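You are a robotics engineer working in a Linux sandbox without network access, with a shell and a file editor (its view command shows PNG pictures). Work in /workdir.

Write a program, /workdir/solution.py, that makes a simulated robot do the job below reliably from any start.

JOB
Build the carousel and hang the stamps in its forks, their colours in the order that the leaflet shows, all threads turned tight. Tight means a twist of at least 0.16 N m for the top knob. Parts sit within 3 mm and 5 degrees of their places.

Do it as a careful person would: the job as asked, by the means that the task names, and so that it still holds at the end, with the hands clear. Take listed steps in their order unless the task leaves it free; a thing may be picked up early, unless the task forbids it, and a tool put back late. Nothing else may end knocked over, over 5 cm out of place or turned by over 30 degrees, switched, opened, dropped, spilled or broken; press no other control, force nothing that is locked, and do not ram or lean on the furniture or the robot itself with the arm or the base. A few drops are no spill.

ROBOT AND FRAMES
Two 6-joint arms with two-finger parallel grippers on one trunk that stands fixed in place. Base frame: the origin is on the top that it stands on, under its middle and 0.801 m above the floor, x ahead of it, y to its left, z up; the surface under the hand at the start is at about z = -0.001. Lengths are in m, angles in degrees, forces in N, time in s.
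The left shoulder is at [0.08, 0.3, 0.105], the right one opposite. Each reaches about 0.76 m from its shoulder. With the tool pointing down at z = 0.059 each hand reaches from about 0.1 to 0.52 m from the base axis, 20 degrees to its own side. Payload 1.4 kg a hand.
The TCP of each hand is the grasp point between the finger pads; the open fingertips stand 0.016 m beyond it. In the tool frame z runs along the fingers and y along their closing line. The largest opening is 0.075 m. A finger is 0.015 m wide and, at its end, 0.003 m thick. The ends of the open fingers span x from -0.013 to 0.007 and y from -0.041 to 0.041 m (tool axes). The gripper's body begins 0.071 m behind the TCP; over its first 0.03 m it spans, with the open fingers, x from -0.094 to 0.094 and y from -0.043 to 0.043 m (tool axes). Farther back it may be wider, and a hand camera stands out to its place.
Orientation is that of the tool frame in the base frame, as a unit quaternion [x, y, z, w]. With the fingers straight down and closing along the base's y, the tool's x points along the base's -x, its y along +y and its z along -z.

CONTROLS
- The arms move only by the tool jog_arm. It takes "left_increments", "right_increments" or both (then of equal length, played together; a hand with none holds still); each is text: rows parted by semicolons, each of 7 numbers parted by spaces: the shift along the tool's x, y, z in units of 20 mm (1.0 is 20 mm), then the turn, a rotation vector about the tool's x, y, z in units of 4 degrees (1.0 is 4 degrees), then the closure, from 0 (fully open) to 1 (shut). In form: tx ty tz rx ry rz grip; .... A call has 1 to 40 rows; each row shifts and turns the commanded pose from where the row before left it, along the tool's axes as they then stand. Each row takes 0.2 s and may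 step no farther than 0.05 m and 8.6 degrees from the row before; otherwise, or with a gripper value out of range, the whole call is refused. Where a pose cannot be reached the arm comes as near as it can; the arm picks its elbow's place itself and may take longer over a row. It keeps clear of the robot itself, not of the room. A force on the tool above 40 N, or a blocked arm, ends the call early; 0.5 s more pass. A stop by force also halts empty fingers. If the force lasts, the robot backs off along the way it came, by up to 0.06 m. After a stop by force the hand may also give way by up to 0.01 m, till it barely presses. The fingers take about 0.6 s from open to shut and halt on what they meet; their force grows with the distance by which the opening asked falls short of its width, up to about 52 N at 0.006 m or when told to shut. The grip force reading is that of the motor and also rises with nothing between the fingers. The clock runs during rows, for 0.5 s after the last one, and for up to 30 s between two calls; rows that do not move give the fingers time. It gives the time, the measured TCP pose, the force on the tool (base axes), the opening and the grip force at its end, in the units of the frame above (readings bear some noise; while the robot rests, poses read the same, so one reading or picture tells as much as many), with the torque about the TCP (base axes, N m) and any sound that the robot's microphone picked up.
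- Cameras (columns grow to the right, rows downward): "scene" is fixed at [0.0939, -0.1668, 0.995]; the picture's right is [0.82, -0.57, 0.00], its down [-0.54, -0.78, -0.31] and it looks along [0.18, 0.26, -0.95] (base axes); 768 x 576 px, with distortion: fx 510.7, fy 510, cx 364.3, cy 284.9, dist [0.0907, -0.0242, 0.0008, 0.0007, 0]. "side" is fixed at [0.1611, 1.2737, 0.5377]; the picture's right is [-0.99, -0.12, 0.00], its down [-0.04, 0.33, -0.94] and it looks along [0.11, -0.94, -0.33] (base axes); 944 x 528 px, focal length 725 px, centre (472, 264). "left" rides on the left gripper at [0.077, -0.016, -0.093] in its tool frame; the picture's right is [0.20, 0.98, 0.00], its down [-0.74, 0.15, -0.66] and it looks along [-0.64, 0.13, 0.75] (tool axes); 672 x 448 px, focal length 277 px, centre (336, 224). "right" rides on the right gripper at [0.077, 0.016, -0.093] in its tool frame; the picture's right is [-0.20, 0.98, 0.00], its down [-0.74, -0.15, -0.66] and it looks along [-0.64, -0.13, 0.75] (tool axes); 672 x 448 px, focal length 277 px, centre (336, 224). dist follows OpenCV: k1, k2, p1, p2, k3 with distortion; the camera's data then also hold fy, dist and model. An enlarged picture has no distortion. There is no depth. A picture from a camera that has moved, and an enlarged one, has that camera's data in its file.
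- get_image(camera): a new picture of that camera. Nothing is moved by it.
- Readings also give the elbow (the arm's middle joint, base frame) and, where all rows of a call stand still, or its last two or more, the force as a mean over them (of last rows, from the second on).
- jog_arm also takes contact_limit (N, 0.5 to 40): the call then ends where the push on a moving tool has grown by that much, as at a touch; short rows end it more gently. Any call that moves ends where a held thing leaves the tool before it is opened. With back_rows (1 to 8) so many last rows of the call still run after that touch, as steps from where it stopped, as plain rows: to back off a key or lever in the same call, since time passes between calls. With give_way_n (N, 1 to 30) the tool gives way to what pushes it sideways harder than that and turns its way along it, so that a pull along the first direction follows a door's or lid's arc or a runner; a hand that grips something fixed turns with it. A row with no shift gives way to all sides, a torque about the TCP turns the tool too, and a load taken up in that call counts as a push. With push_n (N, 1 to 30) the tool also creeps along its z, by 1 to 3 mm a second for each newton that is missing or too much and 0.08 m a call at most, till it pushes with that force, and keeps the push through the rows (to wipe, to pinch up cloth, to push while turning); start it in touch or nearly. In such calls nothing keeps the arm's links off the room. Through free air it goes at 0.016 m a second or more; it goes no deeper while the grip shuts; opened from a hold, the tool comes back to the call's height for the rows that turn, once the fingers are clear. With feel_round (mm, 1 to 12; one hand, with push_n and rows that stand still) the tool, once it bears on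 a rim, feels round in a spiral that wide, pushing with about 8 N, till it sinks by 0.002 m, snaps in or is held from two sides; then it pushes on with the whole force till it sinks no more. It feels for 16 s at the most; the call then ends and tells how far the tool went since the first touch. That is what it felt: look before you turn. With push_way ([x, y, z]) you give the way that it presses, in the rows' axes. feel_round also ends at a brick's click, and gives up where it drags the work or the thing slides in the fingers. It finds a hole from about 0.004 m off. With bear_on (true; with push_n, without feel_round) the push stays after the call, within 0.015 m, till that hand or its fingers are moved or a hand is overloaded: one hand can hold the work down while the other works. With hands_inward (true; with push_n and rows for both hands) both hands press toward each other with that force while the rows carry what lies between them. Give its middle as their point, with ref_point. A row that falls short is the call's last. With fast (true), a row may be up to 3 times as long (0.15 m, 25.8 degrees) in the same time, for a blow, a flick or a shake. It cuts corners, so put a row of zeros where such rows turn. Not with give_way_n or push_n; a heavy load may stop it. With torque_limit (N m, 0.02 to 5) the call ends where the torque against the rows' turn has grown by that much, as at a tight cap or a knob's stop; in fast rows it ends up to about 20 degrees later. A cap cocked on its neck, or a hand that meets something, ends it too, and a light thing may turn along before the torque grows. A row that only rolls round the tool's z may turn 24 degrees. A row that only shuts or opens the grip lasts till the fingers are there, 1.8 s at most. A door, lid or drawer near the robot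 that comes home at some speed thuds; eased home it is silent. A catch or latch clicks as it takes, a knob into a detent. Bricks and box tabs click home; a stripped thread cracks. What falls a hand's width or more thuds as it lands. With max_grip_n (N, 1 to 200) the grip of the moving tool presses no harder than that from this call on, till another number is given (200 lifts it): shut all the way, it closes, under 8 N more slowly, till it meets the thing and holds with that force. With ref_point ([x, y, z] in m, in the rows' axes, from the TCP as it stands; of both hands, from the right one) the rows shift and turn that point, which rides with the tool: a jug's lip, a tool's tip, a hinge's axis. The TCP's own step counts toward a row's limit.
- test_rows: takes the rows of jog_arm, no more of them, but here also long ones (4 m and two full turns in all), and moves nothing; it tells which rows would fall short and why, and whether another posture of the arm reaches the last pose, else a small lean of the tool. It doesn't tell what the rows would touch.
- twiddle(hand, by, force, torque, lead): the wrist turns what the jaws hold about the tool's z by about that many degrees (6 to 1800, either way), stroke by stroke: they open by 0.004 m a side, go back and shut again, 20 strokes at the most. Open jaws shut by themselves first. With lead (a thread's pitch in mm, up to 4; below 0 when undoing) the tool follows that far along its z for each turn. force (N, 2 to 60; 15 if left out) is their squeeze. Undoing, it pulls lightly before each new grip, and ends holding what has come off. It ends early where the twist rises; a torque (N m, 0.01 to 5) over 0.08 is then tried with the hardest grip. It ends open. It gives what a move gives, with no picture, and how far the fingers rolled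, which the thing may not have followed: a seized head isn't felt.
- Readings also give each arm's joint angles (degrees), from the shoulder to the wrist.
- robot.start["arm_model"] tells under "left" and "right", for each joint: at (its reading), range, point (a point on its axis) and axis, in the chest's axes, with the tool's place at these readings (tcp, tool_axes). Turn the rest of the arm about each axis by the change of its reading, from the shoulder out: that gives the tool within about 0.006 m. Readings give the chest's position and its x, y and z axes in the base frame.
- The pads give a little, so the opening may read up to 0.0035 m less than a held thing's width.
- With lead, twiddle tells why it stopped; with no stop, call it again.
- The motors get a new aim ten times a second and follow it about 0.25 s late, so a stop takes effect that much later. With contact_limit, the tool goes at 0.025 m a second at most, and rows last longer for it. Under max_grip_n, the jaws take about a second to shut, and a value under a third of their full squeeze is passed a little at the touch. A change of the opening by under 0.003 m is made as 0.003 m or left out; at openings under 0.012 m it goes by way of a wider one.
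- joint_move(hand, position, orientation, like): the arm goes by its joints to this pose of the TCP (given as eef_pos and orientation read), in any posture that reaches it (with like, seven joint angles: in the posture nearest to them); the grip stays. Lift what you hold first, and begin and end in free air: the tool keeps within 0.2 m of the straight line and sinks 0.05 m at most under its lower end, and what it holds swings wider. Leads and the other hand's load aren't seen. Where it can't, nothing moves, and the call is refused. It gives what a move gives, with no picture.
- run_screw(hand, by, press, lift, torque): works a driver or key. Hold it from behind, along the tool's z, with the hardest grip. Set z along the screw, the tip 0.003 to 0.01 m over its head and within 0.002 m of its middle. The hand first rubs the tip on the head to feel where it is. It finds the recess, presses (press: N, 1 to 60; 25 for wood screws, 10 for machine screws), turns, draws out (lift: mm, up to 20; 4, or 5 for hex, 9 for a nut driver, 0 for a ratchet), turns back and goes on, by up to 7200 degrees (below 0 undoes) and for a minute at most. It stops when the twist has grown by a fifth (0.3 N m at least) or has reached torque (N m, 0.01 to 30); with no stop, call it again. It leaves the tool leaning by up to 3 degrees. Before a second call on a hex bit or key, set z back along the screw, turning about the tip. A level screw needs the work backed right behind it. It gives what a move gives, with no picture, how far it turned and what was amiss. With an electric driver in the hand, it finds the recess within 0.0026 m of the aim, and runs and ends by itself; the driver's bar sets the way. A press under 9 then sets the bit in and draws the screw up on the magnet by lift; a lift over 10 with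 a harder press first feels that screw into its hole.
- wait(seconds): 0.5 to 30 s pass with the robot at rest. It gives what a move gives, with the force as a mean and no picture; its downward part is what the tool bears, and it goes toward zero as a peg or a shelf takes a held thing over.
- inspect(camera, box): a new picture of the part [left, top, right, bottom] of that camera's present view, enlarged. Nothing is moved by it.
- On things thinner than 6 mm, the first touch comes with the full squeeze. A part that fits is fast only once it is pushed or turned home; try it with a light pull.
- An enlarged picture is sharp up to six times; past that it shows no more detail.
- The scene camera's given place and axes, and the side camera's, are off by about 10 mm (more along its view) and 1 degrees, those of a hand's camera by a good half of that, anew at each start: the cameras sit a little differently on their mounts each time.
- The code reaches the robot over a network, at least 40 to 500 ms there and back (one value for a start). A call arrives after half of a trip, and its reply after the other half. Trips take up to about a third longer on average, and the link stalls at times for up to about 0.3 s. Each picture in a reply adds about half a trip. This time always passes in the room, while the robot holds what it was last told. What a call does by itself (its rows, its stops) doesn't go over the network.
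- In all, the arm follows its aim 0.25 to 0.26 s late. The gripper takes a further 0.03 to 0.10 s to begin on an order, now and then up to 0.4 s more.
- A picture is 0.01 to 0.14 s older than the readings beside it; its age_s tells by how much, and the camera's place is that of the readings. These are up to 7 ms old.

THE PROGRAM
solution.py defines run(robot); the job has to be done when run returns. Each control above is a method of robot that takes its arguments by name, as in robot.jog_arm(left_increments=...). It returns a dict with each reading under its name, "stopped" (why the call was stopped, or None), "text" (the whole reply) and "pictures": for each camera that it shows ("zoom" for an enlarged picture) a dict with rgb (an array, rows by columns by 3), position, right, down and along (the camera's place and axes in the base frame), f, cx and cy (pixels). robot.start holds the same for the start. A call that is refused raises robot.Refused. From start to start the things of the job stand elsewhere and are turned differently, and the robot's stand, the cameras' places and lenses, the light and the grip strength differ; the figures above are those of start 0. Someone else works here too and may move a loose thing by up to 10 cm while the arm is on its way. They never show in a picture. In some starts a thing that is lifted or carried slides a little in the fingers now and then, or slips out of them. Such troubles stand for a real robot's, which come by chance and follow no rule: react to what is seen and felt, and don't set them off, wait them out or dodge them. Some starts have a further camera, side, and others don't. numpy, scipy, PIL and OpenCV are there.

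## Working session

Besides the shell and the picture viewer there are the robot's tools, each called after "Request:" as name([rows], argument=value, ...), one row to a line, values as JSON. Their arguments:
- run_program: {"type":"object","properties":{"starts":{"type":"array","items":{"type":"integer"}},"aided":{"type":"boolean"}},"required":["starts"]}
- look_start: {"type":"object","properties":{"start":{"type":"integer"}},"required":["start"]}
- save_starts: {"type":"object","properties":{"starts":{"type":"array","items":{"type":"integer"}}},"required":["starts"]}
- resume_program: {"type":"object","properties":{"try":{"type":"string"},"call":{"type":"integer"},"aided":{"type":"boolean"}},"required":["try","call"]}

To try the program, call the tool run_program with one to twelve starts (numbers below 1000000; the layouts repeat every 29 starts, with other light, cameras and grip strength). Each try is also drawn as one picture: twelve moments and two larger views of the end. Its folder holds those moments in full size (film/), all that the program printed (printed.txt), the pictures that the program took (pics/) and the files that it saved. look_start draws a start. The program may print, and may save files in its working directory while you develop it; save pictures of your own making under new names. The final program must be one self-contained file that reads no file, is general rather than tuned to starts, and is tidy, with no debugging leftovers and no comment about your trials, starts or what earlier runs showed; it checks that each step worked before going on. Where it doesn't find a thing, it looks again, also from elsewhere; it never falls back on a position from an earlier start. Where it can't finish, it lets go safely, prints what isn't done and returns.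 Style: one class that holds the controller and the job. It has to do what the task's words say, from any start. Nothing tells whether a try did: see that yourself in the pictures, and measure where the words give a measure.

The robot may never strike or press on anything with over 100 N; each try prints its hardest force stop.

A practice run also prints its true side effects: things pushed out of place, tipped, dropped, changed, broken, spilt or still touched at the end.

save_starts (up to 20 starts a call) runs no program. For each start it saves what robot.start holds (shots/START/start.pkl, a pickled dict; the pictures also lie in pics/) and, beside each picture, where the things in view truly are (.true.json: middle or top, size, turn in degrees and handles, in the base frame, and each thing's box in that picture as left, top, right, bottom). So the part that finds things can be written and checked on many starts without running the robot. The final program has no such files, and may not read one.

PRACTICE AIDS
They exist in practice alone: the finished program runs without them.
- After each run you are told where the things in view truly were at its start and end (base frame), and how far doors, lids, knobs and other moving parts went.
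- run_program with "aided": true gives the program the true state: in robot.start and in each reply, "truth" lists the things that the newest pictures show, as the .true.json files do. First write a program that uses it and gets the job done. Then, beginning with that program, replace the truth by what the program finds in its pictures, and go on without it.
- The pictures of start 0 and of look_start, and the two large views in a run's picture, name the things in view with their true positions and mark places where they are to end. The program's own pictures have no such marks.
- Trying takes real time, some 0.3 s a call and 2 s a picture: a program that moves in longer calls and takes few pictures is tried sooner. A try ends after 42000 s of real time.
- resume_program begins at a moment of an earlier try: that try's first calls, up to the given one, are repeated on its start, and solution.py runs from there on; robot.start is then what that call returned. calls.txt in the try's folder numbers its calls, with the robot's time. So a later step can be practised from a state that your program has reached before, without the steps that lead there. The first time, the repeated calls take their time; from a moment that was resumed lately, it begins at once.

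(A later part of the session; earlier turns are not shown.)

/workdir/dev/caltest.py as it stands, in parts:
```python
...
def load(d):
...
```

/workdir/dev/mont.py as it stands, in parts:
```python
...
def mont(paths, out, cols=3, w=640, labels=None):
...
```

```bash
cd /workdir && cat dev/lib.py && cat dev/caltest.py && cat dev/mont.py dev/rect.py
```

```text
import numpy as np, pickle, time
from scipy.spatial.transform import Rotation as Rot
SIDE={'left':1.0,'right':-1.0}
UP=np.array([0,0,1.0])
LIM=np.array([[-148,148],[-88,118],[2,175],[-88,88],[2,178],[-118,118.]])
def unit(v): v=np.asarray(v,float); return v/np.linalg.norm(v,axis=-1,keepdims=True)
def pose(p=(0,0,0),R=None):
    T=np.eye(4); T[:3,3]=p
    if R is not None: T[:3,:3]=R
    return T
def inv(T): return pose(-T[:3,:3].T@T[:3,3],T[:3,:3].T)
def turn(axis,deg): return Rot.from_rotvec(unit(axis)*np.radians(deg)).as_matrix()
def app(T,P): return np.asarray(P)@T[:3,:3].T+T[:3,3]
DOWN=np.diag([-1.,1,-1])
def tool(p,head,tilt=0,roll=0):
    return pose(p,turn(UP,head)@turn([0,1,0],-tilt)@DOWN@turn(UP,roll))
def ik(h,T):
    R=T[...,:3,:3]; s=SIDE[h]
    W=T[...,:3,3]-0.044*R[...,0]-0.1663*R[...,2]-[0.06,0.3*s,0.105]
    a=np.arctan2(W[...,1],W[...,0]); z0=np.zeros_like(a)
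    out=np.stack([np.cos(a),np.sin(a),z0],-1); lat=np.stack([-np.sin(a),np.cos(a),z0],-1)
    z=R[...,2]
    pitch=np.arctan2((z*out).sum(-1),-z[...,2])
    yaw=np.arcsin(np.clip((z*lat).sum(-1),-1,1))
    r=np.hypot(W[...,0],W[...,1])-0.02-0.0741*np.sin(pitch); hh=W[...,2]+0.0741*np.cos(pitch)
    d=np.hypot(r,hh); L1,L2=0.264,0.2523
    c=(d*d-L1*L1-L2*L2)/(2*L1*L2); b=np.arccos(np.clip(c,-1,1))
    q2=np.arctan2(r,hh)-np.arctan2(L2*np.sin(b),L1+L2*np.cos(b))
    q3=b+np.radians(13.76); q4=np.pi-pitch-q2-q3
    x0=-out*np.cos(pitch)[...,None]-UP*np.sin(pitch)[...,None]
    roll=np.arctan2((np.cross(x0,R[...,0])*z).sum(-1),(x0*R[...,0]).sum(-1))
    q=np.degrees(np.stack([-s*a,q2,q3,q4,np.pi/2+s*yaw,-s*roll],-1))
    m=np.minimum(q-LIM[:,0],LIM[:,1]-q).min(-1)
    m=np.minimum(m,np.where(c>1,-(c-1)*500-15,np.degrees(b)-15))
    return q,m
class Arm:
    def __init__(s,robot):
        s.robot=robot; s.r=robot.start; s.log=[]
        s.cmd={h:s.read(h) for h in SIDE}; s.grip={h:1-robot.start[h+'_width']/0.075 for h in SIDE}
    def read(s,h): return pose(s.r[h+'_eef_pos'],Rot.from_quat(s.r[h+'_orientation']).as_matrix())
    def go(s,h,Ts,step=0.03,ang=7,grip=None,**k):
        if isinstance(Ts,np.ndarray): Ts=[Ts]
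        if grip is not None: s.grip[h]=grip
        rows=[];A=s.cmd[h]
        for B in Ts:
            rv=Rot.from_matrix(A[:3,:3].T@B[:3,:3]).as_rotvec()
            n=int(max(1,np.ceil(np.linalg.norm(B[:3,3]-A[:3,3])/step),np.ceil(np.degrees(np.linalg.norm(rv))/ang)))
            P=A
            for i in range(1,n+1):
                Q=pose(A[:3,3]+(B[:3,3]-A[:3,3])*i/n,A[:3,:3]@Rot.from_rotvec(rv*i/n).as_matrix())
                if ik(h,Q)[1]<0: print('UNREACHABLE',Q[:3,3],ik(h,Q))
                D=inv(P)@Q; rows.append([*(D[:3,3]/0.02),*(np.degrees(rv/n)/4),max(0,s.grip[h])]); P=Q
            A=B
        for i in range(0,len(rows),40):
            s.r=s.robot.jog_arm(**{h+'_increments':'; '.join(' '.join('%.5f'%x for x in w) for w in rows[i:i+40])},**k)
            if s.r['stopped']:
                print('STOP',s.r['stopped']); s.cmd[h]=s.read(h); return False
        s.cmd[h]=A; return True
    def err(s,h):
        M=s.read(h);C=s.cmd[h]
        return np.round((M[:3,3]-C[:3,3])*1000,1),np.round(np.degrees(Rot.from_matrix(M[:3,:3]@C[:3,:3].T).as_rotvec()),2)
    def pic(s,cam,box=None,tag=''):
        r=s.robot.inspect(camera=cam,box=[int(round(b)) for b in box]) if box is not None else s.robot.get_image(camera=cam)
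        p=r['pictures']['zoom' if box is not None else cam]
        s.log.append(dict(cam=cam,box=box,tag=tag,pic=p,r={k:v for k,v in s.r.items() if k not in('pictures','text')},truth=r.get('truth')))
        return p
    def zoom(s,cam,full,P,rad,tag=''):
        d=np.asarray(P)-full['position']; z=d@full['along']
        u=full['cx']+full['f']*(d@full['right'])/z; v=full['cy']+full['f']*(d@full['down'])/z
        H,W=full['rgb'].shape[:2]
        hh=min(H/2,max(H/12,full['f']*rad*np.linalg.norm(d)/z/z)); hw=hh*W/H
        if z<0 or not(0<u<W and 0<v<H): return
        u=np.clip(u,hw,W-hw);v=np.clip(v,hh,H-hh)
        return s.pic(cam,[u-hw,v-hh,u+hw,v+hh],tag)
    def save(s): pickle.dump(s.log,open('log.pkl','wb'))
def fk(h,q):
    s=SIDE[h]; T=pose([0.06,0.3*s,0.105])
    for ax,d,o in (([0,0,1],-s*q[0],[0.02,0,0]),([0,1,0],q[1],[0,0,0.264]),([0,1,0],q[2],[-0.06,0,0.245]),([0,1,0],q[3],[0,0,0.0741]),([-1,0,0],s*(q[4]-90),[0,0,0]),([0,0,1],-s*q[5],[0.044,0,0.1663])):
        T=T@pose(R=turn(ax,d))@pose(o)
    return T
def swing(a,h,T,**k):
    q0=ik(h,a.cmd[h])[0];q1,m=ik(h,T); assert m>0,(q1,m)
    n=int(np.abs(q1-q0).max()/6)+1
    return a.go(h,[fk(h,q0+(q1-q0)*i/n) for i in range(1,n)]+[T],step=0.045,ang=8.3,**k)
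def polar(h,az,r,z,tilt,dh=0,roll=0):
    return tool([0.06+r*np.cos(np.radians(az)),0.3*SIDE[h]+r*np.sin(np.radians(az)),z],az+dh,tilt,roll)
def azim(h,p): return np.degrees(np.arctan2(p[1]-0.3*SIDE[h],p[0]-0.06))
import sys
def quiet(): sys.stdout=open('log.txt','w',buffering=1)
def camT(p):
    R=np.stack([p['right'],p['down'],p['along']],1); U,_,V=np.linalg.svd(R)
    return pose(p['position'],U@V)
def lookpose(h,target,dist,head,tilt,roll=0):
    s=SIDE[h];T=tool([0,0,0],head,tilt,roll);R=T[:3,:3]
    T[:3,3]=np.asarray(target)-dist*R@unit([-0.64,0.13*s,0.75])-R@[0.077,-0.016*s,-0.093]
    return T
import sys,pickle,time
exec(open('/workdir/src/00_head.py').read())
np.set_printoptions(suppress=True,precision=2,linewidth=170)
def camT(p):
    T=shift(p['position']); T[:3,:3]=Rotation.from_matrix(np.stack([p['right'],p['down'],p['along']],1)).as_matrix(); return T
def load(d):
    L=pickle.load(open(d+'/log.pkl','rb'));V=[]
    sift=cv2.SIFT_create(1500,contrastThreshold=0.012,enable_precise_upscale=True)
    for l in L:
        if not(l['cam'] in SIDE and l['box'] is None or (l['cam']=='scene' and l['box'] is not None)): continue
        p=l['pic'];h=l['cam'];k,de=sift.detectAndCompute(cv2.cvtColor(p['rgb'],cv2.COLOR_RGB2GRAY),None)
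        uv=np.array([a.pt for a in k])+0.5
        v=Record(cam=h,uv=uv,de=np.sqrt(de/de.sum(1,keepdims=True)),rays=np.c_[(uv-[p['cx'],p['cy']])/p['f'],np.ones(len(uv))],T=camT(p),f=p['f'])
        if h in SIDE:
            T=shift(l['r'][h+'_eef_pos']);T[:3,:3]=Rotation.from_quat(l['r'][h+'_orientation']).as_matrix(); v.tool=T
        V.append(v)
    mount={}
    for h in SIDE:
        Ms=[inv(v.tool)@v.T for v in V if v.cam==h]; mount[h]=nudge(Ms[0],np.median([offset(Ms[0],m) for m in Ms],0))
        print(h,mount[h][:3,3]*1000,mount[h][:3,:3].T.ravel()*100)
        for v in V:
            if v.cam==h: v.tool=v.T@inv(mount[h]); v.q=arm_joints(h,v.tool); assert np.abs(arm_frames(h,v.q)[0][-1]-v.tool).max()<1e-6
    M=[]
    for i,j in combinations(range(len(V)),2):
        a,b=V[i],V[j]
        if norm(a.T[:3,3]-b.T[:3,3])<0.03: continue
        S=a.de@b.de.T;best=S.argmax(1);s1=S.max(1);S[np.arange(len(S)),best]=-1;s2=S.max(1)
        g=np.where((1-s1<0.6*(1-s2))&(norm(a.uv-b.uv[best],axis=1)>4))[0]
        if len(g)<12: continue
        E,m=cv2.findEssentialMat(a.rays[g,:2].copy(),b.rays[best[g],:2].copy(),np.eye(3),cv2.USAC_FAST,0.99,0.003,300)
        if m is None or m.sum()<12: continue
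        g=np.random.permutation(g[m.ravel()>0])[:60]
        M.append(np.c_[np.full(len(g),i),np.full(len(g),j),a.rays[g],b.rays[best[g]]])
    for v in V: del v.de,v.uv,v.rays
    pickle.dump((V,mount,np.vstack(M)),open(d+'/match.pkl','wb'))
def taus(h,q):
    F,A=arm_frames(h,q);P=F[:,:3,3]
    Ms=[(1.0,(P[1]+P[2])/2,1),(0.9,(P[2]+P[3])/2,2),(0.45,P[3]*.5+P[4]*.5,3),(0.35,P[4],4),(0.7,apply(F[-1],[-0.04,0,-0.09]),5)]
    return np.array([sum(A[j]@np.cross(c-P[j],[0,0,-9.8*m]) for m,c,k in Ms if k>=j) for j in range(6)])
def solve(d,flex=0,play=0,base=0,gain=0,foc=0,sub=None,show=True):
    V,mount,M=pickle.load(open(d+'/match.pkl','rb'))
    if sub is not None:
        keep=np.array([v.cam=='scene' or i in sub for i,v in enumerate(V)]); M=M[keep[M[:,0].astype(int)]&keep[M[:,1].astype(int)]]
    for v in V:
        if v.cam in SIDE: v.tau=taus(v.cam,v.q)
    i,j=M[:,:2].astype(int).T;f=np.array([min(v.f,800) for v in V])
    sg=np.r_[[0.006]*3,[0.7]*3,[1,1,1,3,3,3],np.array([0,.2,.2,1,2,2])*flex,np.array([0,0,0,.3,.3,.3])*play,np.array([.003]*3+[.5,.5,0])*base,[gain]*6,[foc]*3]
    n=len(sg);sg=np.r_[[0.012]*3,[1]*3,[foc]*3,sg,sg];act=np.where(sg>0)[0]
    def cams(x):
        T=[];K=[]
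        for v in V:
            if v.cam=='scene': T.append(nudge(v.T,x[:6]));K.append(x[6:9]);continue
            p=x[9:9+n] if v.cam=='left' else x[9+n:]
            q=v.q+p[6:12]+p[12:18]*v.tau+p[18:24]*np.tanh(v.tau/0.05)+p[30:36]*np.radians(v.q-[0,0,90,70,90,0])
            B=shift(arm_base(v.cam))
            T.append(nudge(B,p[24:30])@inv(B)@arm_frames(v.cam,q)[0][-1]@nudge(mount[v.cam],p[:6]));K.append(p[36:39])
        return np.array(T),np.array(K)
    def res(x):
        T,K=cams(x)
        def rr(r,k): r=r.copy(); r[:,:2]=r[:,:2]*(1+k[:,:1]+k[:,1:2]*(r[:,:2]**2).sum(1,keepdims=True)); return r
        a=np.einsum('nij,nj->ni',T[i,:3,:3],rr(M[:,2:5],K[i]));b=np.einsum('nij,nj->ni',T[j,:3,:3],rr(M[:,5:8],K[j]));w=T[j,:3,3]-T[i,:3,3]
        la=np.cross(b,w);lb=np.cross(w,a)
        ga=np.einsum('nij,ni->nj',T[i,:3,:2],la)/f[i,None];gb=np.einsum('nij,ni->nj',T[j,:3,:2],lb)/f[j,None]
        return (a*la).sum(1)/np.sqrt((ga**2+gb**2).sum(1))
    x=np.zeros(len(sg))
    for sc in (20,10,5,2.5,1.2,0.6,0.4,0.4,0.4):
        r=res(x);J=np.stack([(res(x+np.eye(len(x))[k]*sg[k]*1e-3)-r)*1e3 for k in act],1);w=1/(1+(r/sc)**2)**2/sc**2
        x[act]-=np.linalg.solve(J.T@(J*w[:,None])+np.eye(len(act)),J.T@(w*r)+x[act]/sg[act])*sg[act]
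    r=res(x)
    if show: print(d[-3:],'flex',flex,'play',play,'base',base,'gain',gain,'foc',foc,len(r),'med %.3f in %.3f'%(np.median(np.abs(r)),(np.abs(r)<0.5).mean()))
    return x,n,cams(x)[0]
if __name__=='__main__':
  for d in sys.argv[1:]:
    load(d)
    for kw in ({},dict(flex=1),dict(play=1),dict(flex=1,play=1),dict(base=1),dict(gain=0.5),dict(foc=0.01),dict(flex=1,play=1,base=1,gain=0.5,foc=0.01)):
        x,n,_=solve(d,**kw)
    print(' scene',x[:3]*1000,x[3:6],x[6:8]*100)
    for p in (x[9:9+n],x[9+n:]): print('  m',p[:3]*1000,p[3:6],'o',p[6:12],'fl',p[13:18],'pl',p[21:24],'b',p[24:27]*1000,p[27:29],'g',p[30:36],'f',p[36:38]*100)
import sys, cv2, numpy as np
def mont(paths, out, cols=3, w=640, labels=None):
    ims=[]
    for i,p in enumerate(paths):
        im=cv2.imread(p) if isinstance(p,str) else p
        if im is None: continue
        h=int(im.shape[0]*w/im.shape[1]); im=cv2.resize(im,(w,h),interpolation=cv2.INTER_AREA if w<im.shape[1] else cv2.INTER_CUBIC)
        lab=labels[i] if labels else (p[-34:] if isinstance(p,str) else str(i))
        cv2.putText(im,lab,(3,14),0,0.45,(0,0,0),3);cv2.putText(im,lab,(3,14),0,0.45,(0,255,255),1)
        ims.append(im)
    H=max(i.shape[0] for i in ims)
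    rows=(len(ims)+cols-1)//cols
    M=np.zeros((rows*H,cols*w,3),np.uint8)
    for i,im in enumerate(ims):
        M[i//cols*H:i//cols*H+im.shape[0],i%cols*w:(i%cols+1)*w]=im
    cv2.imwrite(out,M)
if __name__=="__main__":
    mont(sys.argv[4:],sys.argv[1],int(sys.argv[2]),int(sys.argv[3]))
import sys; sys.path.insert(0,'/workdir/dev')
from lib import *
import cv2
def rect(p,T,O,U,V,ur,vr,s,grid=5,lab=10):
    u=np.arange(ur[0]*s,ur[1]*s)/s;v=np.arange(vr[1]*s,vr[0]*s,-1)/s
    P=np.asarray(O)+u[None,:,None]*np.asarray(U)/1000+v[:,None,None]*np.asarray(V)/1000
    Q=app(inv(T),P)
    im=cv2.remap(p['rgb'][...,::-1],(Q[...,0]/Q[...,2]*p['f']+p['cx']-.5).astype('f4'),(Q[...,1]/Q[...,2]*p['f']+p['cy']-.5).astype('f4'),cv2.INTER_CUBIC)
    im=(255*(im/255.)**0.7).astype('u1')
    o=im.copy()
    for g in range(-300,300,grid):
        x=int(round((g-ur[0])*s));y=int(round((vr[1]-g)*s));c=(0,0,255) if g%lab==0 else (255,255,0)
        cv2.line(o,(x,0),(x,9999),c);cv2.line(o,(0,y),(9999,y),c)
    im=cv2.addWeighted(im,.75,o,.25,0)
    for g in range(-300,300,lab):
        cv2.putText(im,str(g),(int((g-ur[0])*s)+2,10),0,.35,(0,0,255));cv2.putText(im,str(g),(0,int((vr[1]-g)*s)-2),0,.35,(0,0,255))
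    return im
def ray(p,T,u,v): return T[:3,:3]@unit([(u-p['cx'])/p['f'],(v-p['cy'])/p['f'],1])
def hcat(I):
    H=max(i.shape[0] for i in I); return np.hstack([np.pad(i,((0,H-i.shape[0]),(0,4),(0,0))) for i in I])
def vcat(I):
    W=max(i.shape[1] for i in I); return np.vstack([np.pad(i,((0,4),(0,W-i.shape[1]),(0,0))) for i in I])
```

View /workdir/start0/pics/000_scene.png

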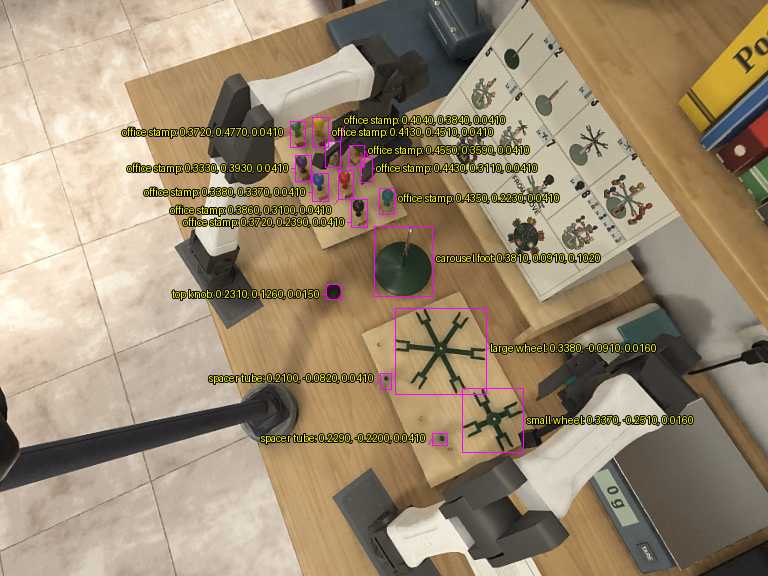

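```bash
cd /workdir && cat > /tmp/a.py <<'E'
import sys,pickle; sys.path.insert(0,'dev')
from mont import mont
L=pickle.load(open('runs/006_start0/log.pkl','rb'))
print([(i,l['cam'],l['tag'],l['box'] is not None) for i,l in enumerate(L)])
S=[l for l in L if l['cam']!='scene']
mont([l['pic']['rgb'][...,::-1].copy() for l in S[:30]],'dev/m1.png',5,390,[f"{i} {l['cam']} {l['tag']}" for i,l in enumerate(S[:30])])
for s in (4,5):
  L=pickle.load(open(f'runs/005_start{s}/log.pkl','rb'))
  print([(i,l['cam'],l['tag'],l['box'] is not None) for i,l in enumerate(L)])
print(L[0]['pic'].keys()); print(L[0]['truth'][:3])
E
python3 /tmp/a.py; cat dev/e2.py dev/e1.py
```

```text
[(0, 'left', 'grip', False), (1, 'left', 'grip', True), (2, 'left', 'grip', True), (3, 'left', 'grip', False), (4, 'left', 'grip', True), (5, 'left', 'grip', True), (6, 'left', 'grip', False), (7, 'left', 'grip', True), (8, 'left', 'grip', True), (9, 'left', 'grip', False), (10, 'left', 'grip', True), (11, 'left', 'grip', True), (12, 'left', 'rodtop', False), (13, 'left', 'rodtop', True), (14, 'left', 'stamp', False), (15, 'left', 'stamp', True), (16, 'left', 'stamp', False), (17, 'left', 'stamp', True), (18, 'left', 'stamp', True), (19, 'left', 'foot', False), (20, 'left', 'foot', True), (21, 'left', 'knob', False), (22, 'left', 'knob', True), (23, 'right', 'lwheel', False), (24, 'right', 'lwheel', True), (25, 'right', 'lwheel', True), (26, 'right', 'swheel', False), (27, 'right', 'swheel', True), (28, 'right', 'swheel', True), (29, 'right', 'leaf', False), (30, 'right', 'leaf', True), (31, 'right', 'leaf', False), (32, 'right', 'leaf', True), (33, 'right', 'leaf', True)]
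[(0, 'left', 'tips', True), (1, 'left', 'tips', True), (2, 'left', '', False), (3, 'right', 'tips', True), (4, 'right', 'tips', True), (5, 'right', '', False), (6, 'scene', '', False), (7, 'scene', 'tile', True), (8, 'scene', 'tile', True), (9, 'scene', 'tile', True), (10, 'scene', 'leaflet', True), (11, 'scene', 'carousel foot', True), (12, 'scene', 'spacer tube', True), (13, 'scene', 'large wheel', True), (14, 'scene', 'spacer tube', True), (15, 'scene', 'small wheel', True), (16, 'scene', 'top knob', True), (17, 'scene', 'stamps', True)]
[(0, 'left', 'tips', True), (1, 'left', 'tips', True), (2, 'left', '', False), (3, 'right', 'tips', True), (4, 'right', 'tips', True), (5, 'right', '', False), (6, 'scene', '', False), (7, 'scene', 'tile', True), (8, 'scene', 'tile', True), (9, 'scene', 'tile', True), (10, 'scene', 'leaflet', True), (11, 'scene', 'carousel foot', True), (12, 'scene', 'spacer tube', True), (13, 'scene', 'large wheel', True), (14, 'scene', 'spacer tube', True), (15, 'scene', 'small wheel', True), (16, 'scene', 'top knob', True), (17, 'scene', 'stamps', True)]
dict_keys(['position', 'right', 'down', 'along', 'f', 'cx', 'cy', 'age_s', 'rgb'])
[{'name': 'carousel foot', 'centre': [0.273, 0.163, 0.101], 'size': [0.12, 0.12, 0.207], 'yaw': -161.0, 'tilt': 0, 'foot_top_z': [-0.002, 0.204]}, {'name': 'spacer tube', 'centre': [0.1, -0.177, 0.032], 'size': [0.018, 0.018, 0.068], 'yaw': -93.0, 'tilt': 0, 'foot_top_z': [-0.002, 0.066]}, {'name': 'large wheel', 'centre': [0.265, -0.027, 0.015], 'size': [0.176, 0.163, 0.018], 'yaw': -90.0, 'tilt': 0, 'foot_top_z': [0.006, 0.024]}]
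def run(robot):
    quiet()
    a=Arm(robot)
    for h in SIDE:
        s=SIDE[h]; az=azim(h,a.cmd[h][:3,3])
        swing(a,h,polar(h,az,0.25,0.16,5))
        a.pic(h,[224,130,448,280],'tips')
        swing(a,h,polar(h,115*s,0.2,0.16,10))
        a.pic(h,[224,130,448,280],'tips')
        a.pic(h)
    full=a.pic('scene')
    tr=a.log[-1]['truth']
    foot=np.array([t['centre'] for t in tr if t['name']=='carousel foot'][0])
    for dy in (-0.3,0,0.3):
        a.zoom('scene',full,[foot[0]-0.05,foot[1]+dy,0.0],0.2,'tile')
    a.zoom('scene',full,[foot[0]+0.25,foot[1]-0.08,0.2],0.13,'leaflet')
    for t in tr:
        if t['name'] in('spacer tube','top knob','carousel foot','large wheel','small wheel') or t.get('tilt'):
            a.zoom('scene',full,t['centre'],0.1,t['name'])
    a.zoom('scene',full,np.mean([t['centre'] for t in tr if t['name']=='office stamp'],0),0.12,'stamps')
    a.save()
def run(robot):
    a=Arm(robot); rng=np.random.default_rng(0)
    tr=robot.start['truth']
    foot=np.array([t['centre'] for t in tr if t['name']=='carousel foot'][0])
    a.pic('scene'); 
    if 'side' in robot.start['pictures']: a.pic('side')
    for h in ('left','right'):
        s=SIDE[h]; n=0
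        def ok(T):
            if ik(h,T)[1]<4: return False
            P=app(T,[[0,0,0.016],[0.077,0,-0.093],[-0.044,0,-0.08],[-0.044,0,-0.17],[-0.09,0,-0.17],[-0.044,0,-0.24]])
            d=np.hypot(*(P[:,:2]-foot[:2]).T)
            if np.any((d<0.1)&(P[:,2]<0.29)): return False
            if P[:,0].max()>foot[0]+0.08 or P[:,2].min()<0.1 or P[1:,2].min()<0.14: return False
            if np.hypot(*(P[:,:2]-[0.06,0.3*s]).T).min()<0.15 or np.hypot(*P[:,:2].T).min()<0.15: return False
            return True
        cur=a.cmd[h]; 
        hd=np.degrees(np.arctan2(cur[1,3]-0.3*s,cur[0,3]-0.06))
        a.go(h,tool([0.06+0.24*np.cos(np.radians(hd)),0.3*s+0.24*np.sin(np.radians(hd)),0.15],hd,5))
        while n<30:
            az=-s*rng.uniform(-40,60); r=rng.uniform(0.2,0.42); z=rng.uniform(0.11,0.3)
            T=tool([0.06+r*np.cos(np.radians(az)),0.3*s+r*np.sin(np.radians(az)),z],az+rng.uniform(-50,50),rng.uniform(-10,45),rng.uniform(-40,40))
            A=a.cmd[h]; rv=Rot.from_matrix(A[:3,:3].T@T[:3,:3]).as_rotvec()
            if not all(ok(pose(A[:3,3]+(T[:3,3]-A[:3,3])*f,A[:3,:3]@Rot.from_rotvec(rv*f).as_matrix())) for f in np.linspace(0.1,1,10)): continue
            a.go(h,T); print(h,n,a.err(h),a.r[h+'_joint angles'],a.r[h+'_contact_force'],a.r['time_s'])
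            a.go(h,T); print('     ',a.err(h))
            a.pic(h); n+=1
        a.go(h,tool([0.3,0.33*s,0.2],0,20))
        a.go(h,tool([0.2,0.52*s,0.2],55*s,20))
    full=a.pic('scene')
    for dx in (-0.1,0.1,0.3):
        for dy in (-0.3,-0.1,0.1,0.3):
            a.zoom('scene',full,[foot[0]+dx,foot[1]+dy,0.0 if dx<0.2 else 0.2],0.15)
    a.save()
```

View /workdir/dev/m1.png

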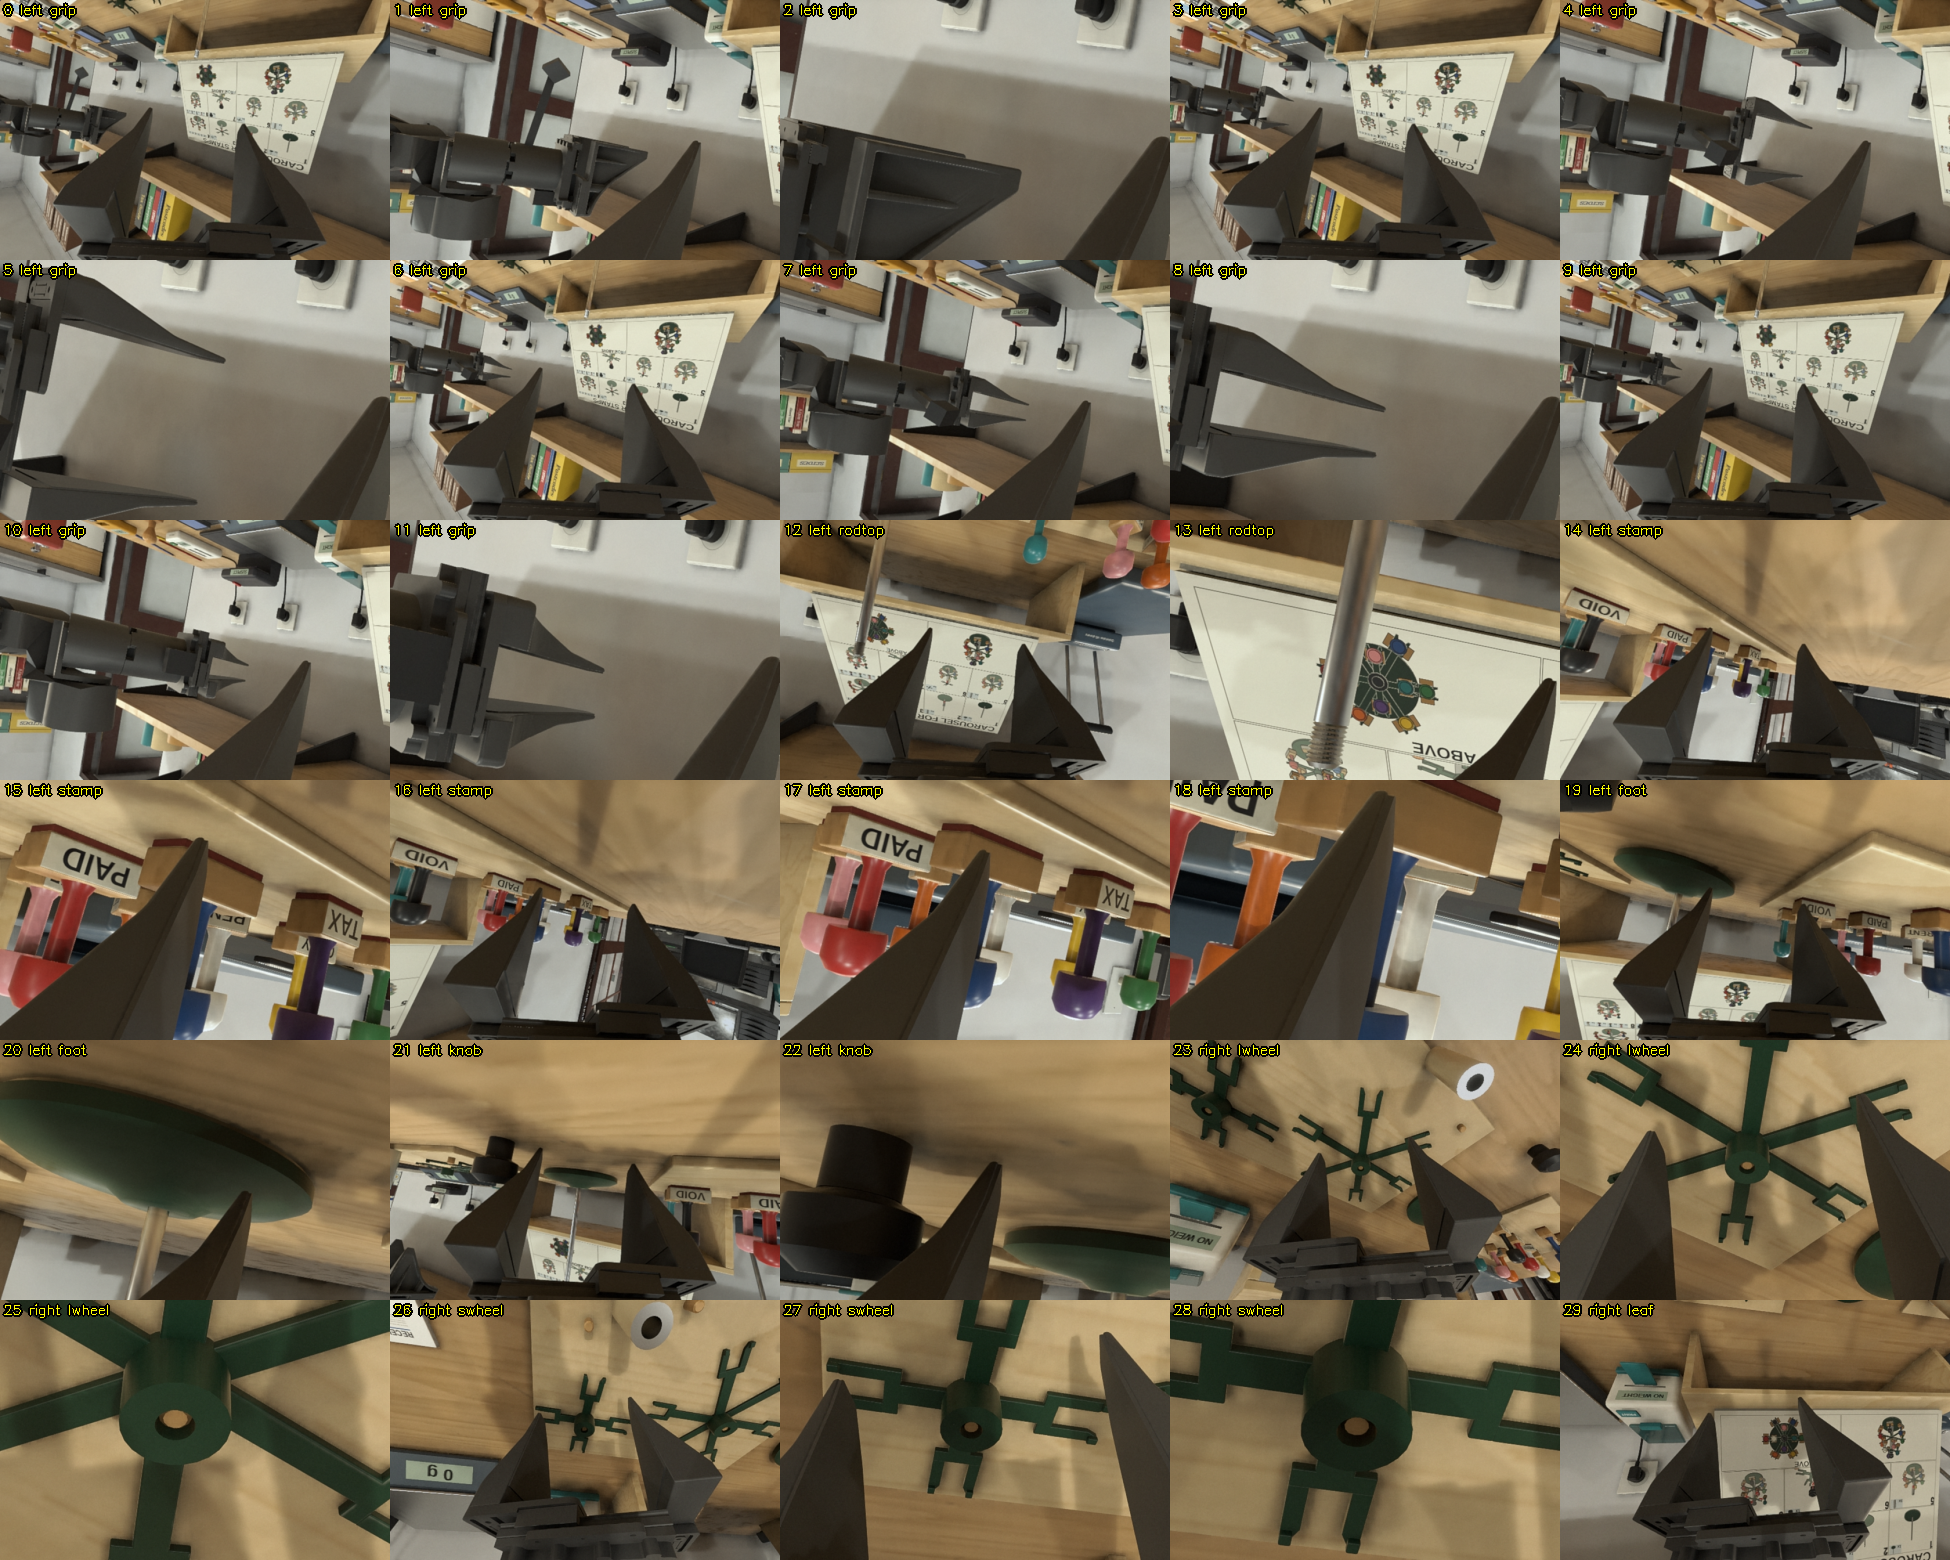

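```bash
cd /workdir && cat > /tmp/a.py <<'E'
import sys,pickle; sys.path.insert(0,'dev')
import numpy as np
from mont import mont
I=[];N=[]
for s in range(4,10):
  L=pickle.load(open(f'runs/005_start{s}/log.pkl','rb'))
  for l in [[l for l in L if l['tag']=='tile'][0],[l for l in L if l['tag']=='stamps'][0]]:
    I.append(l['pic']['rgb'][...,::-1].copy());N.append(f"{s} {l['tag']} f={l['pic']['f']:.0f}")
mont(I,'dev/m1.png',4,480,N)
print({k:v for k,v in L[0]['pic'].items() if k!='rgb'}, L[0]['r'])
for s in (0,1,3,4,5,6,7,8,9,10,11,12,13,14):
  S=pickle.load(open(f'shots/{s}/start.pkl','rb')); print(s,S['left_eef_pos'],S['right_eef_pos'],S['left_orientation'],S['pictures']['scene']['rgb'].shape,S['pictures']['left']['f'],S['pictures']['left']['rgb'].shape)
E
python3 /tmp/a.py
```

```text
{'position': array([0.1372, 0.447 , 0.2467]), 'right': array([-0.9818,  0.1893, -0.0174]), 'down': array([0.119 , 0.6834, 0.7204]), 'along': array([ 0.1482,  0.7052, -0.6934]), 'f': 826.8, 'cx': 336.0, 'cy': 280.7, 'age_s': 0.045} {'stopped': None, 'time_s': 2.7, 'left_eef_pos': [0.1553, 0.532, 0.1594], 'left_orientation': [-0.554, 0.831, 0.025, 0.036], 'left_contact_force': [-1.3, -2.4, -2.3], 'left_torque': [0.08, -0.02, -0.09], 'left_width': 0.0749, 'left_grasp_force': 0.0, 'left_joint angles': [-67.6, 0.7, 0.0, 95.4, 78.8, 90.0, -0.2], 'left_elbow': [0.0691, 0.3221, 0.369], 'right_eef_pos': [0.3987, -0.2973, 0.1309], 'right_orientation': [0.003, 1.0, 0.003, 0.003], 'right_contact_force': [-1.4, 0.4, -0.5], 'right_torque': [0.01, -0.03, 0.03], 'right_width': 0.0749, 'right_grasp_force': 0.0, 'right_joint angles': [0.2, 24.8, 0.0, 72.8, 82.1, 89.7, 0.5], 'right_elbow': [0.1911, -0.2989, 0.3451], "left joints allow a turn about the tool's z of": [120.0, -120.0], 'chest position': [0.0001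, 0.0001, 0.1051], 'chest axes': [[1.0, 0.0, 0.0], [0.0, 1.0, 0.0], [0.0, 0.0, 1.0]], 'truth': [{'name': 'carousel foot', 'centre': [0.326, 0.229, 0.094], 'size': [0.12, 0.12, 0.207], 'yaw': -45.0, 'tilt': 0, 'foot_top_z': [-0.009, 0.197]}, {'name': 'spacer tube', 'centre': [0.161, 0.017, 0.025], 'size': [0.018, 0.018, 0.068], 'yaw': 43.0, 'tilt': 0, 'foot_top_z': [-0.009, 0.059]}, {'name': 'large wheel', 'centre': [0.308, 0.036, 0.008], 'size': [0.176, 0.163, 0.018], 'yaw': -93.0, 'tilt': 0, 'foot_top_z': [-0.001, 0.017]}, {'name': 'office stamp', 'centre': [0.318, 0.445, 0.033], 'size': [0.04, 0.024, 0.068], 'yaw': 147.0, 'tilt': 0, 'foot_top_z': [-0.001, 0.067]}, {'name': 'office stamp', 'centre': [0.352, 0.521, 0.033], 'size': [0.04, 0.024, 0.068], 'yaw': 164.0, 'tilt': 0, 'foot_top_z': [-0.001, 0.067]}, {'name': 'office stamp', 'centre': [0.308, 0.583, 0.033], 'size': [0.04, 0.024, 0.068], 'yaw': -93.0, 'tilt': 0, 'foot_top_z': [-0.001, 0.067]}, {'name': 'office stamp', 'centre': [0.239, 0.602, 0.033], 'size': [0.04, 0.024, 0.068], 'yaw': -47.0, 'tilt': 0, 'foot_top_z': [-0.001, 0.067]}, {'name': 'office stamp', 'centre': [0.232, 0.443, 0.033], 'size': [0.04, 0.024, 0.068], 'yaw': -93.0, 'tilt': 0, 'foot_top_z': [-0.001, 0.067]}, {'name': 'office stamp', 'centre': [0.296, 0.368, 0.033], 'size': [0.04, 0.024, 0.068], 'yaw': -93.0, 'tilt': 0, 'foot_top_z': [-0.001, 0.067]}, {'name': 'spacer tube', 'centre': [0.23, -0.132, 0.033], 'size': [0.018, 0.018, 0.068], 'yaw': -93.0, 'tilt': 0, 'foot_top_z': [-0.001, 0.067]}, {'name': 'small wheel', 'centre': [0.329, -0.122, 0.008], 'size': [0.114, 0.114, 0.018], 'yaw': -93.0, 'tilt': 0, 'foot_top_z': [-0.001, 0.017]}, {'name': 'office stamp', 'centre': [0.376, 0.579, 0.033], 'size': [0.028, 0.024, 0.068], 'yaw': -93.0, 'tilt':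 0, 'foot_top_z': [-0.001, 0.067]}, {'name': 'office stamp', 'centre': [0.376, 0.468, 0.033], 'size': [0.028, 0.024, 0.068], 'yaw': -32.0, 'tilt': 0, 'foot_top_z': [-0.001, 0.067]}, {'name': 'office stamp', 'centre': [0.228, 0.371, 0.033], 'size': [0.028, 0.024, 0.068], 'yaw': -93.0, 'tilt': 0, 'foot_top_z': [-0.001, 0.067]}, {'name': 'office stamp', 'centre': [0.304, 0.511, 0.033], 'size': [0.028, 0.024, 0.068], 'yaw': -93.0, 'tilt': 0, 'foot_top_z': [-0.001, 0.067]}, {'name': 'top knob', 'centre': [0.188, 0.249, 0.007], 'size': [0.03, 0.03, 0.033], 'yaw': 176.0, 'tilt': 0, 'foot_top_z': [-0.009, 0.024]}]}
0 [0.3991, 0.2972, 0.1146] [0.3977, -0.2974, 0.131] [-0.002, 1.0, -0.002, 0.004] (576, 768, 3) 276.8 (448, 672, 3)
1 [0.1585, 0.5392, 0.1318] [0.3985, -0.2976, 0.1306] [-0.003, 1.0, 0.003, -0.003] (576, 768, 3) 276.8 (448, 672, 3)
3 [0.1873, 0.6265, 0.1208] [0.3989, -0.2971, 0.1307] [-0.002, 1.0, 0.003, -0.002] (576, 768, 3) 276.8 (448, 672, 3)
4 [0.3987, 0.2974, 0.1331] [0.3979, -0.2974, 0.1308] [-0.003, 1.0, -0.003, 0.002] (576, 768, 3) 276.8 (448, 672, 3)
5 [0.159, 0.54, 0.1314] [0.3983, -0.2971, 0.131] [-0.003, 1.0, 0.004, -0.001] (576, 768, 3) 276.8 (448, 672, 3)
6 [0.3981, 0.2972, 0.1322] [0.3983, -0.2976, 0.131] [-0.001, 1.0, -0.003, 0.0] (576, 768, 3) 276.8 (448, 672, 3)
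7 [0.1589, 0.54, 0.1318] [0.3983, -0.2974, 0.1308] [-0.003, 1.0, 0.004, -0.002] (576, 768, 3) 276.8 (448, 672, 3)
8 [0.3973, 0.2972, 0.1342] [0.3976, -0.2976, 0.1321] [-0.002, 1.0, -0.003, -0.001] (576, 768, 3) 276.8 (448, 672, 3)
9 [0.1585, 0.5392, 0.1322] [0.3987, -0.2974, 0.1309] [-0.003, 1.0, 0.003, -0.003] (576, 768, 3) 276.8 (448, 672, 3)
10 [0.1586, 0.539, 0.1319] [0.3985, -0.2982, 0.1312] [-0.002, 1.0, 0.002, -0.002] (576, 768, 3) 276.8 (448, 672, 3)
11 [0.1871, 0.6263, 0.1197] [0.3977, -0.2975, 0.1309] [-0.003, 1.0, 0.003, -0.003] (576, 768, 3) 276.8 (448, 672, 3)
12 [0.3989, 0.2972, 0.1296] [0.398, -0.2974, 0.131] [-0.003, 1.0, -0.002, 0.003] (576, 768, 3) 276.8 (448, 672, 3)
13 [0.1581, 0.5396, 0.1308] [0.3981, -0.2978, 0.131] [-0.002, 1.0, 0.004, -0.003] (576, 768, 3) 276.8 (448, 672, 3)
14 [0.1589, 0.5398, 0.1397] [0.3986, -0.2972, 0.1309] [-0.003, 1.0, 0.004, -0.002] (576, 768, 3) 276.8 (448, 672, 3)
```

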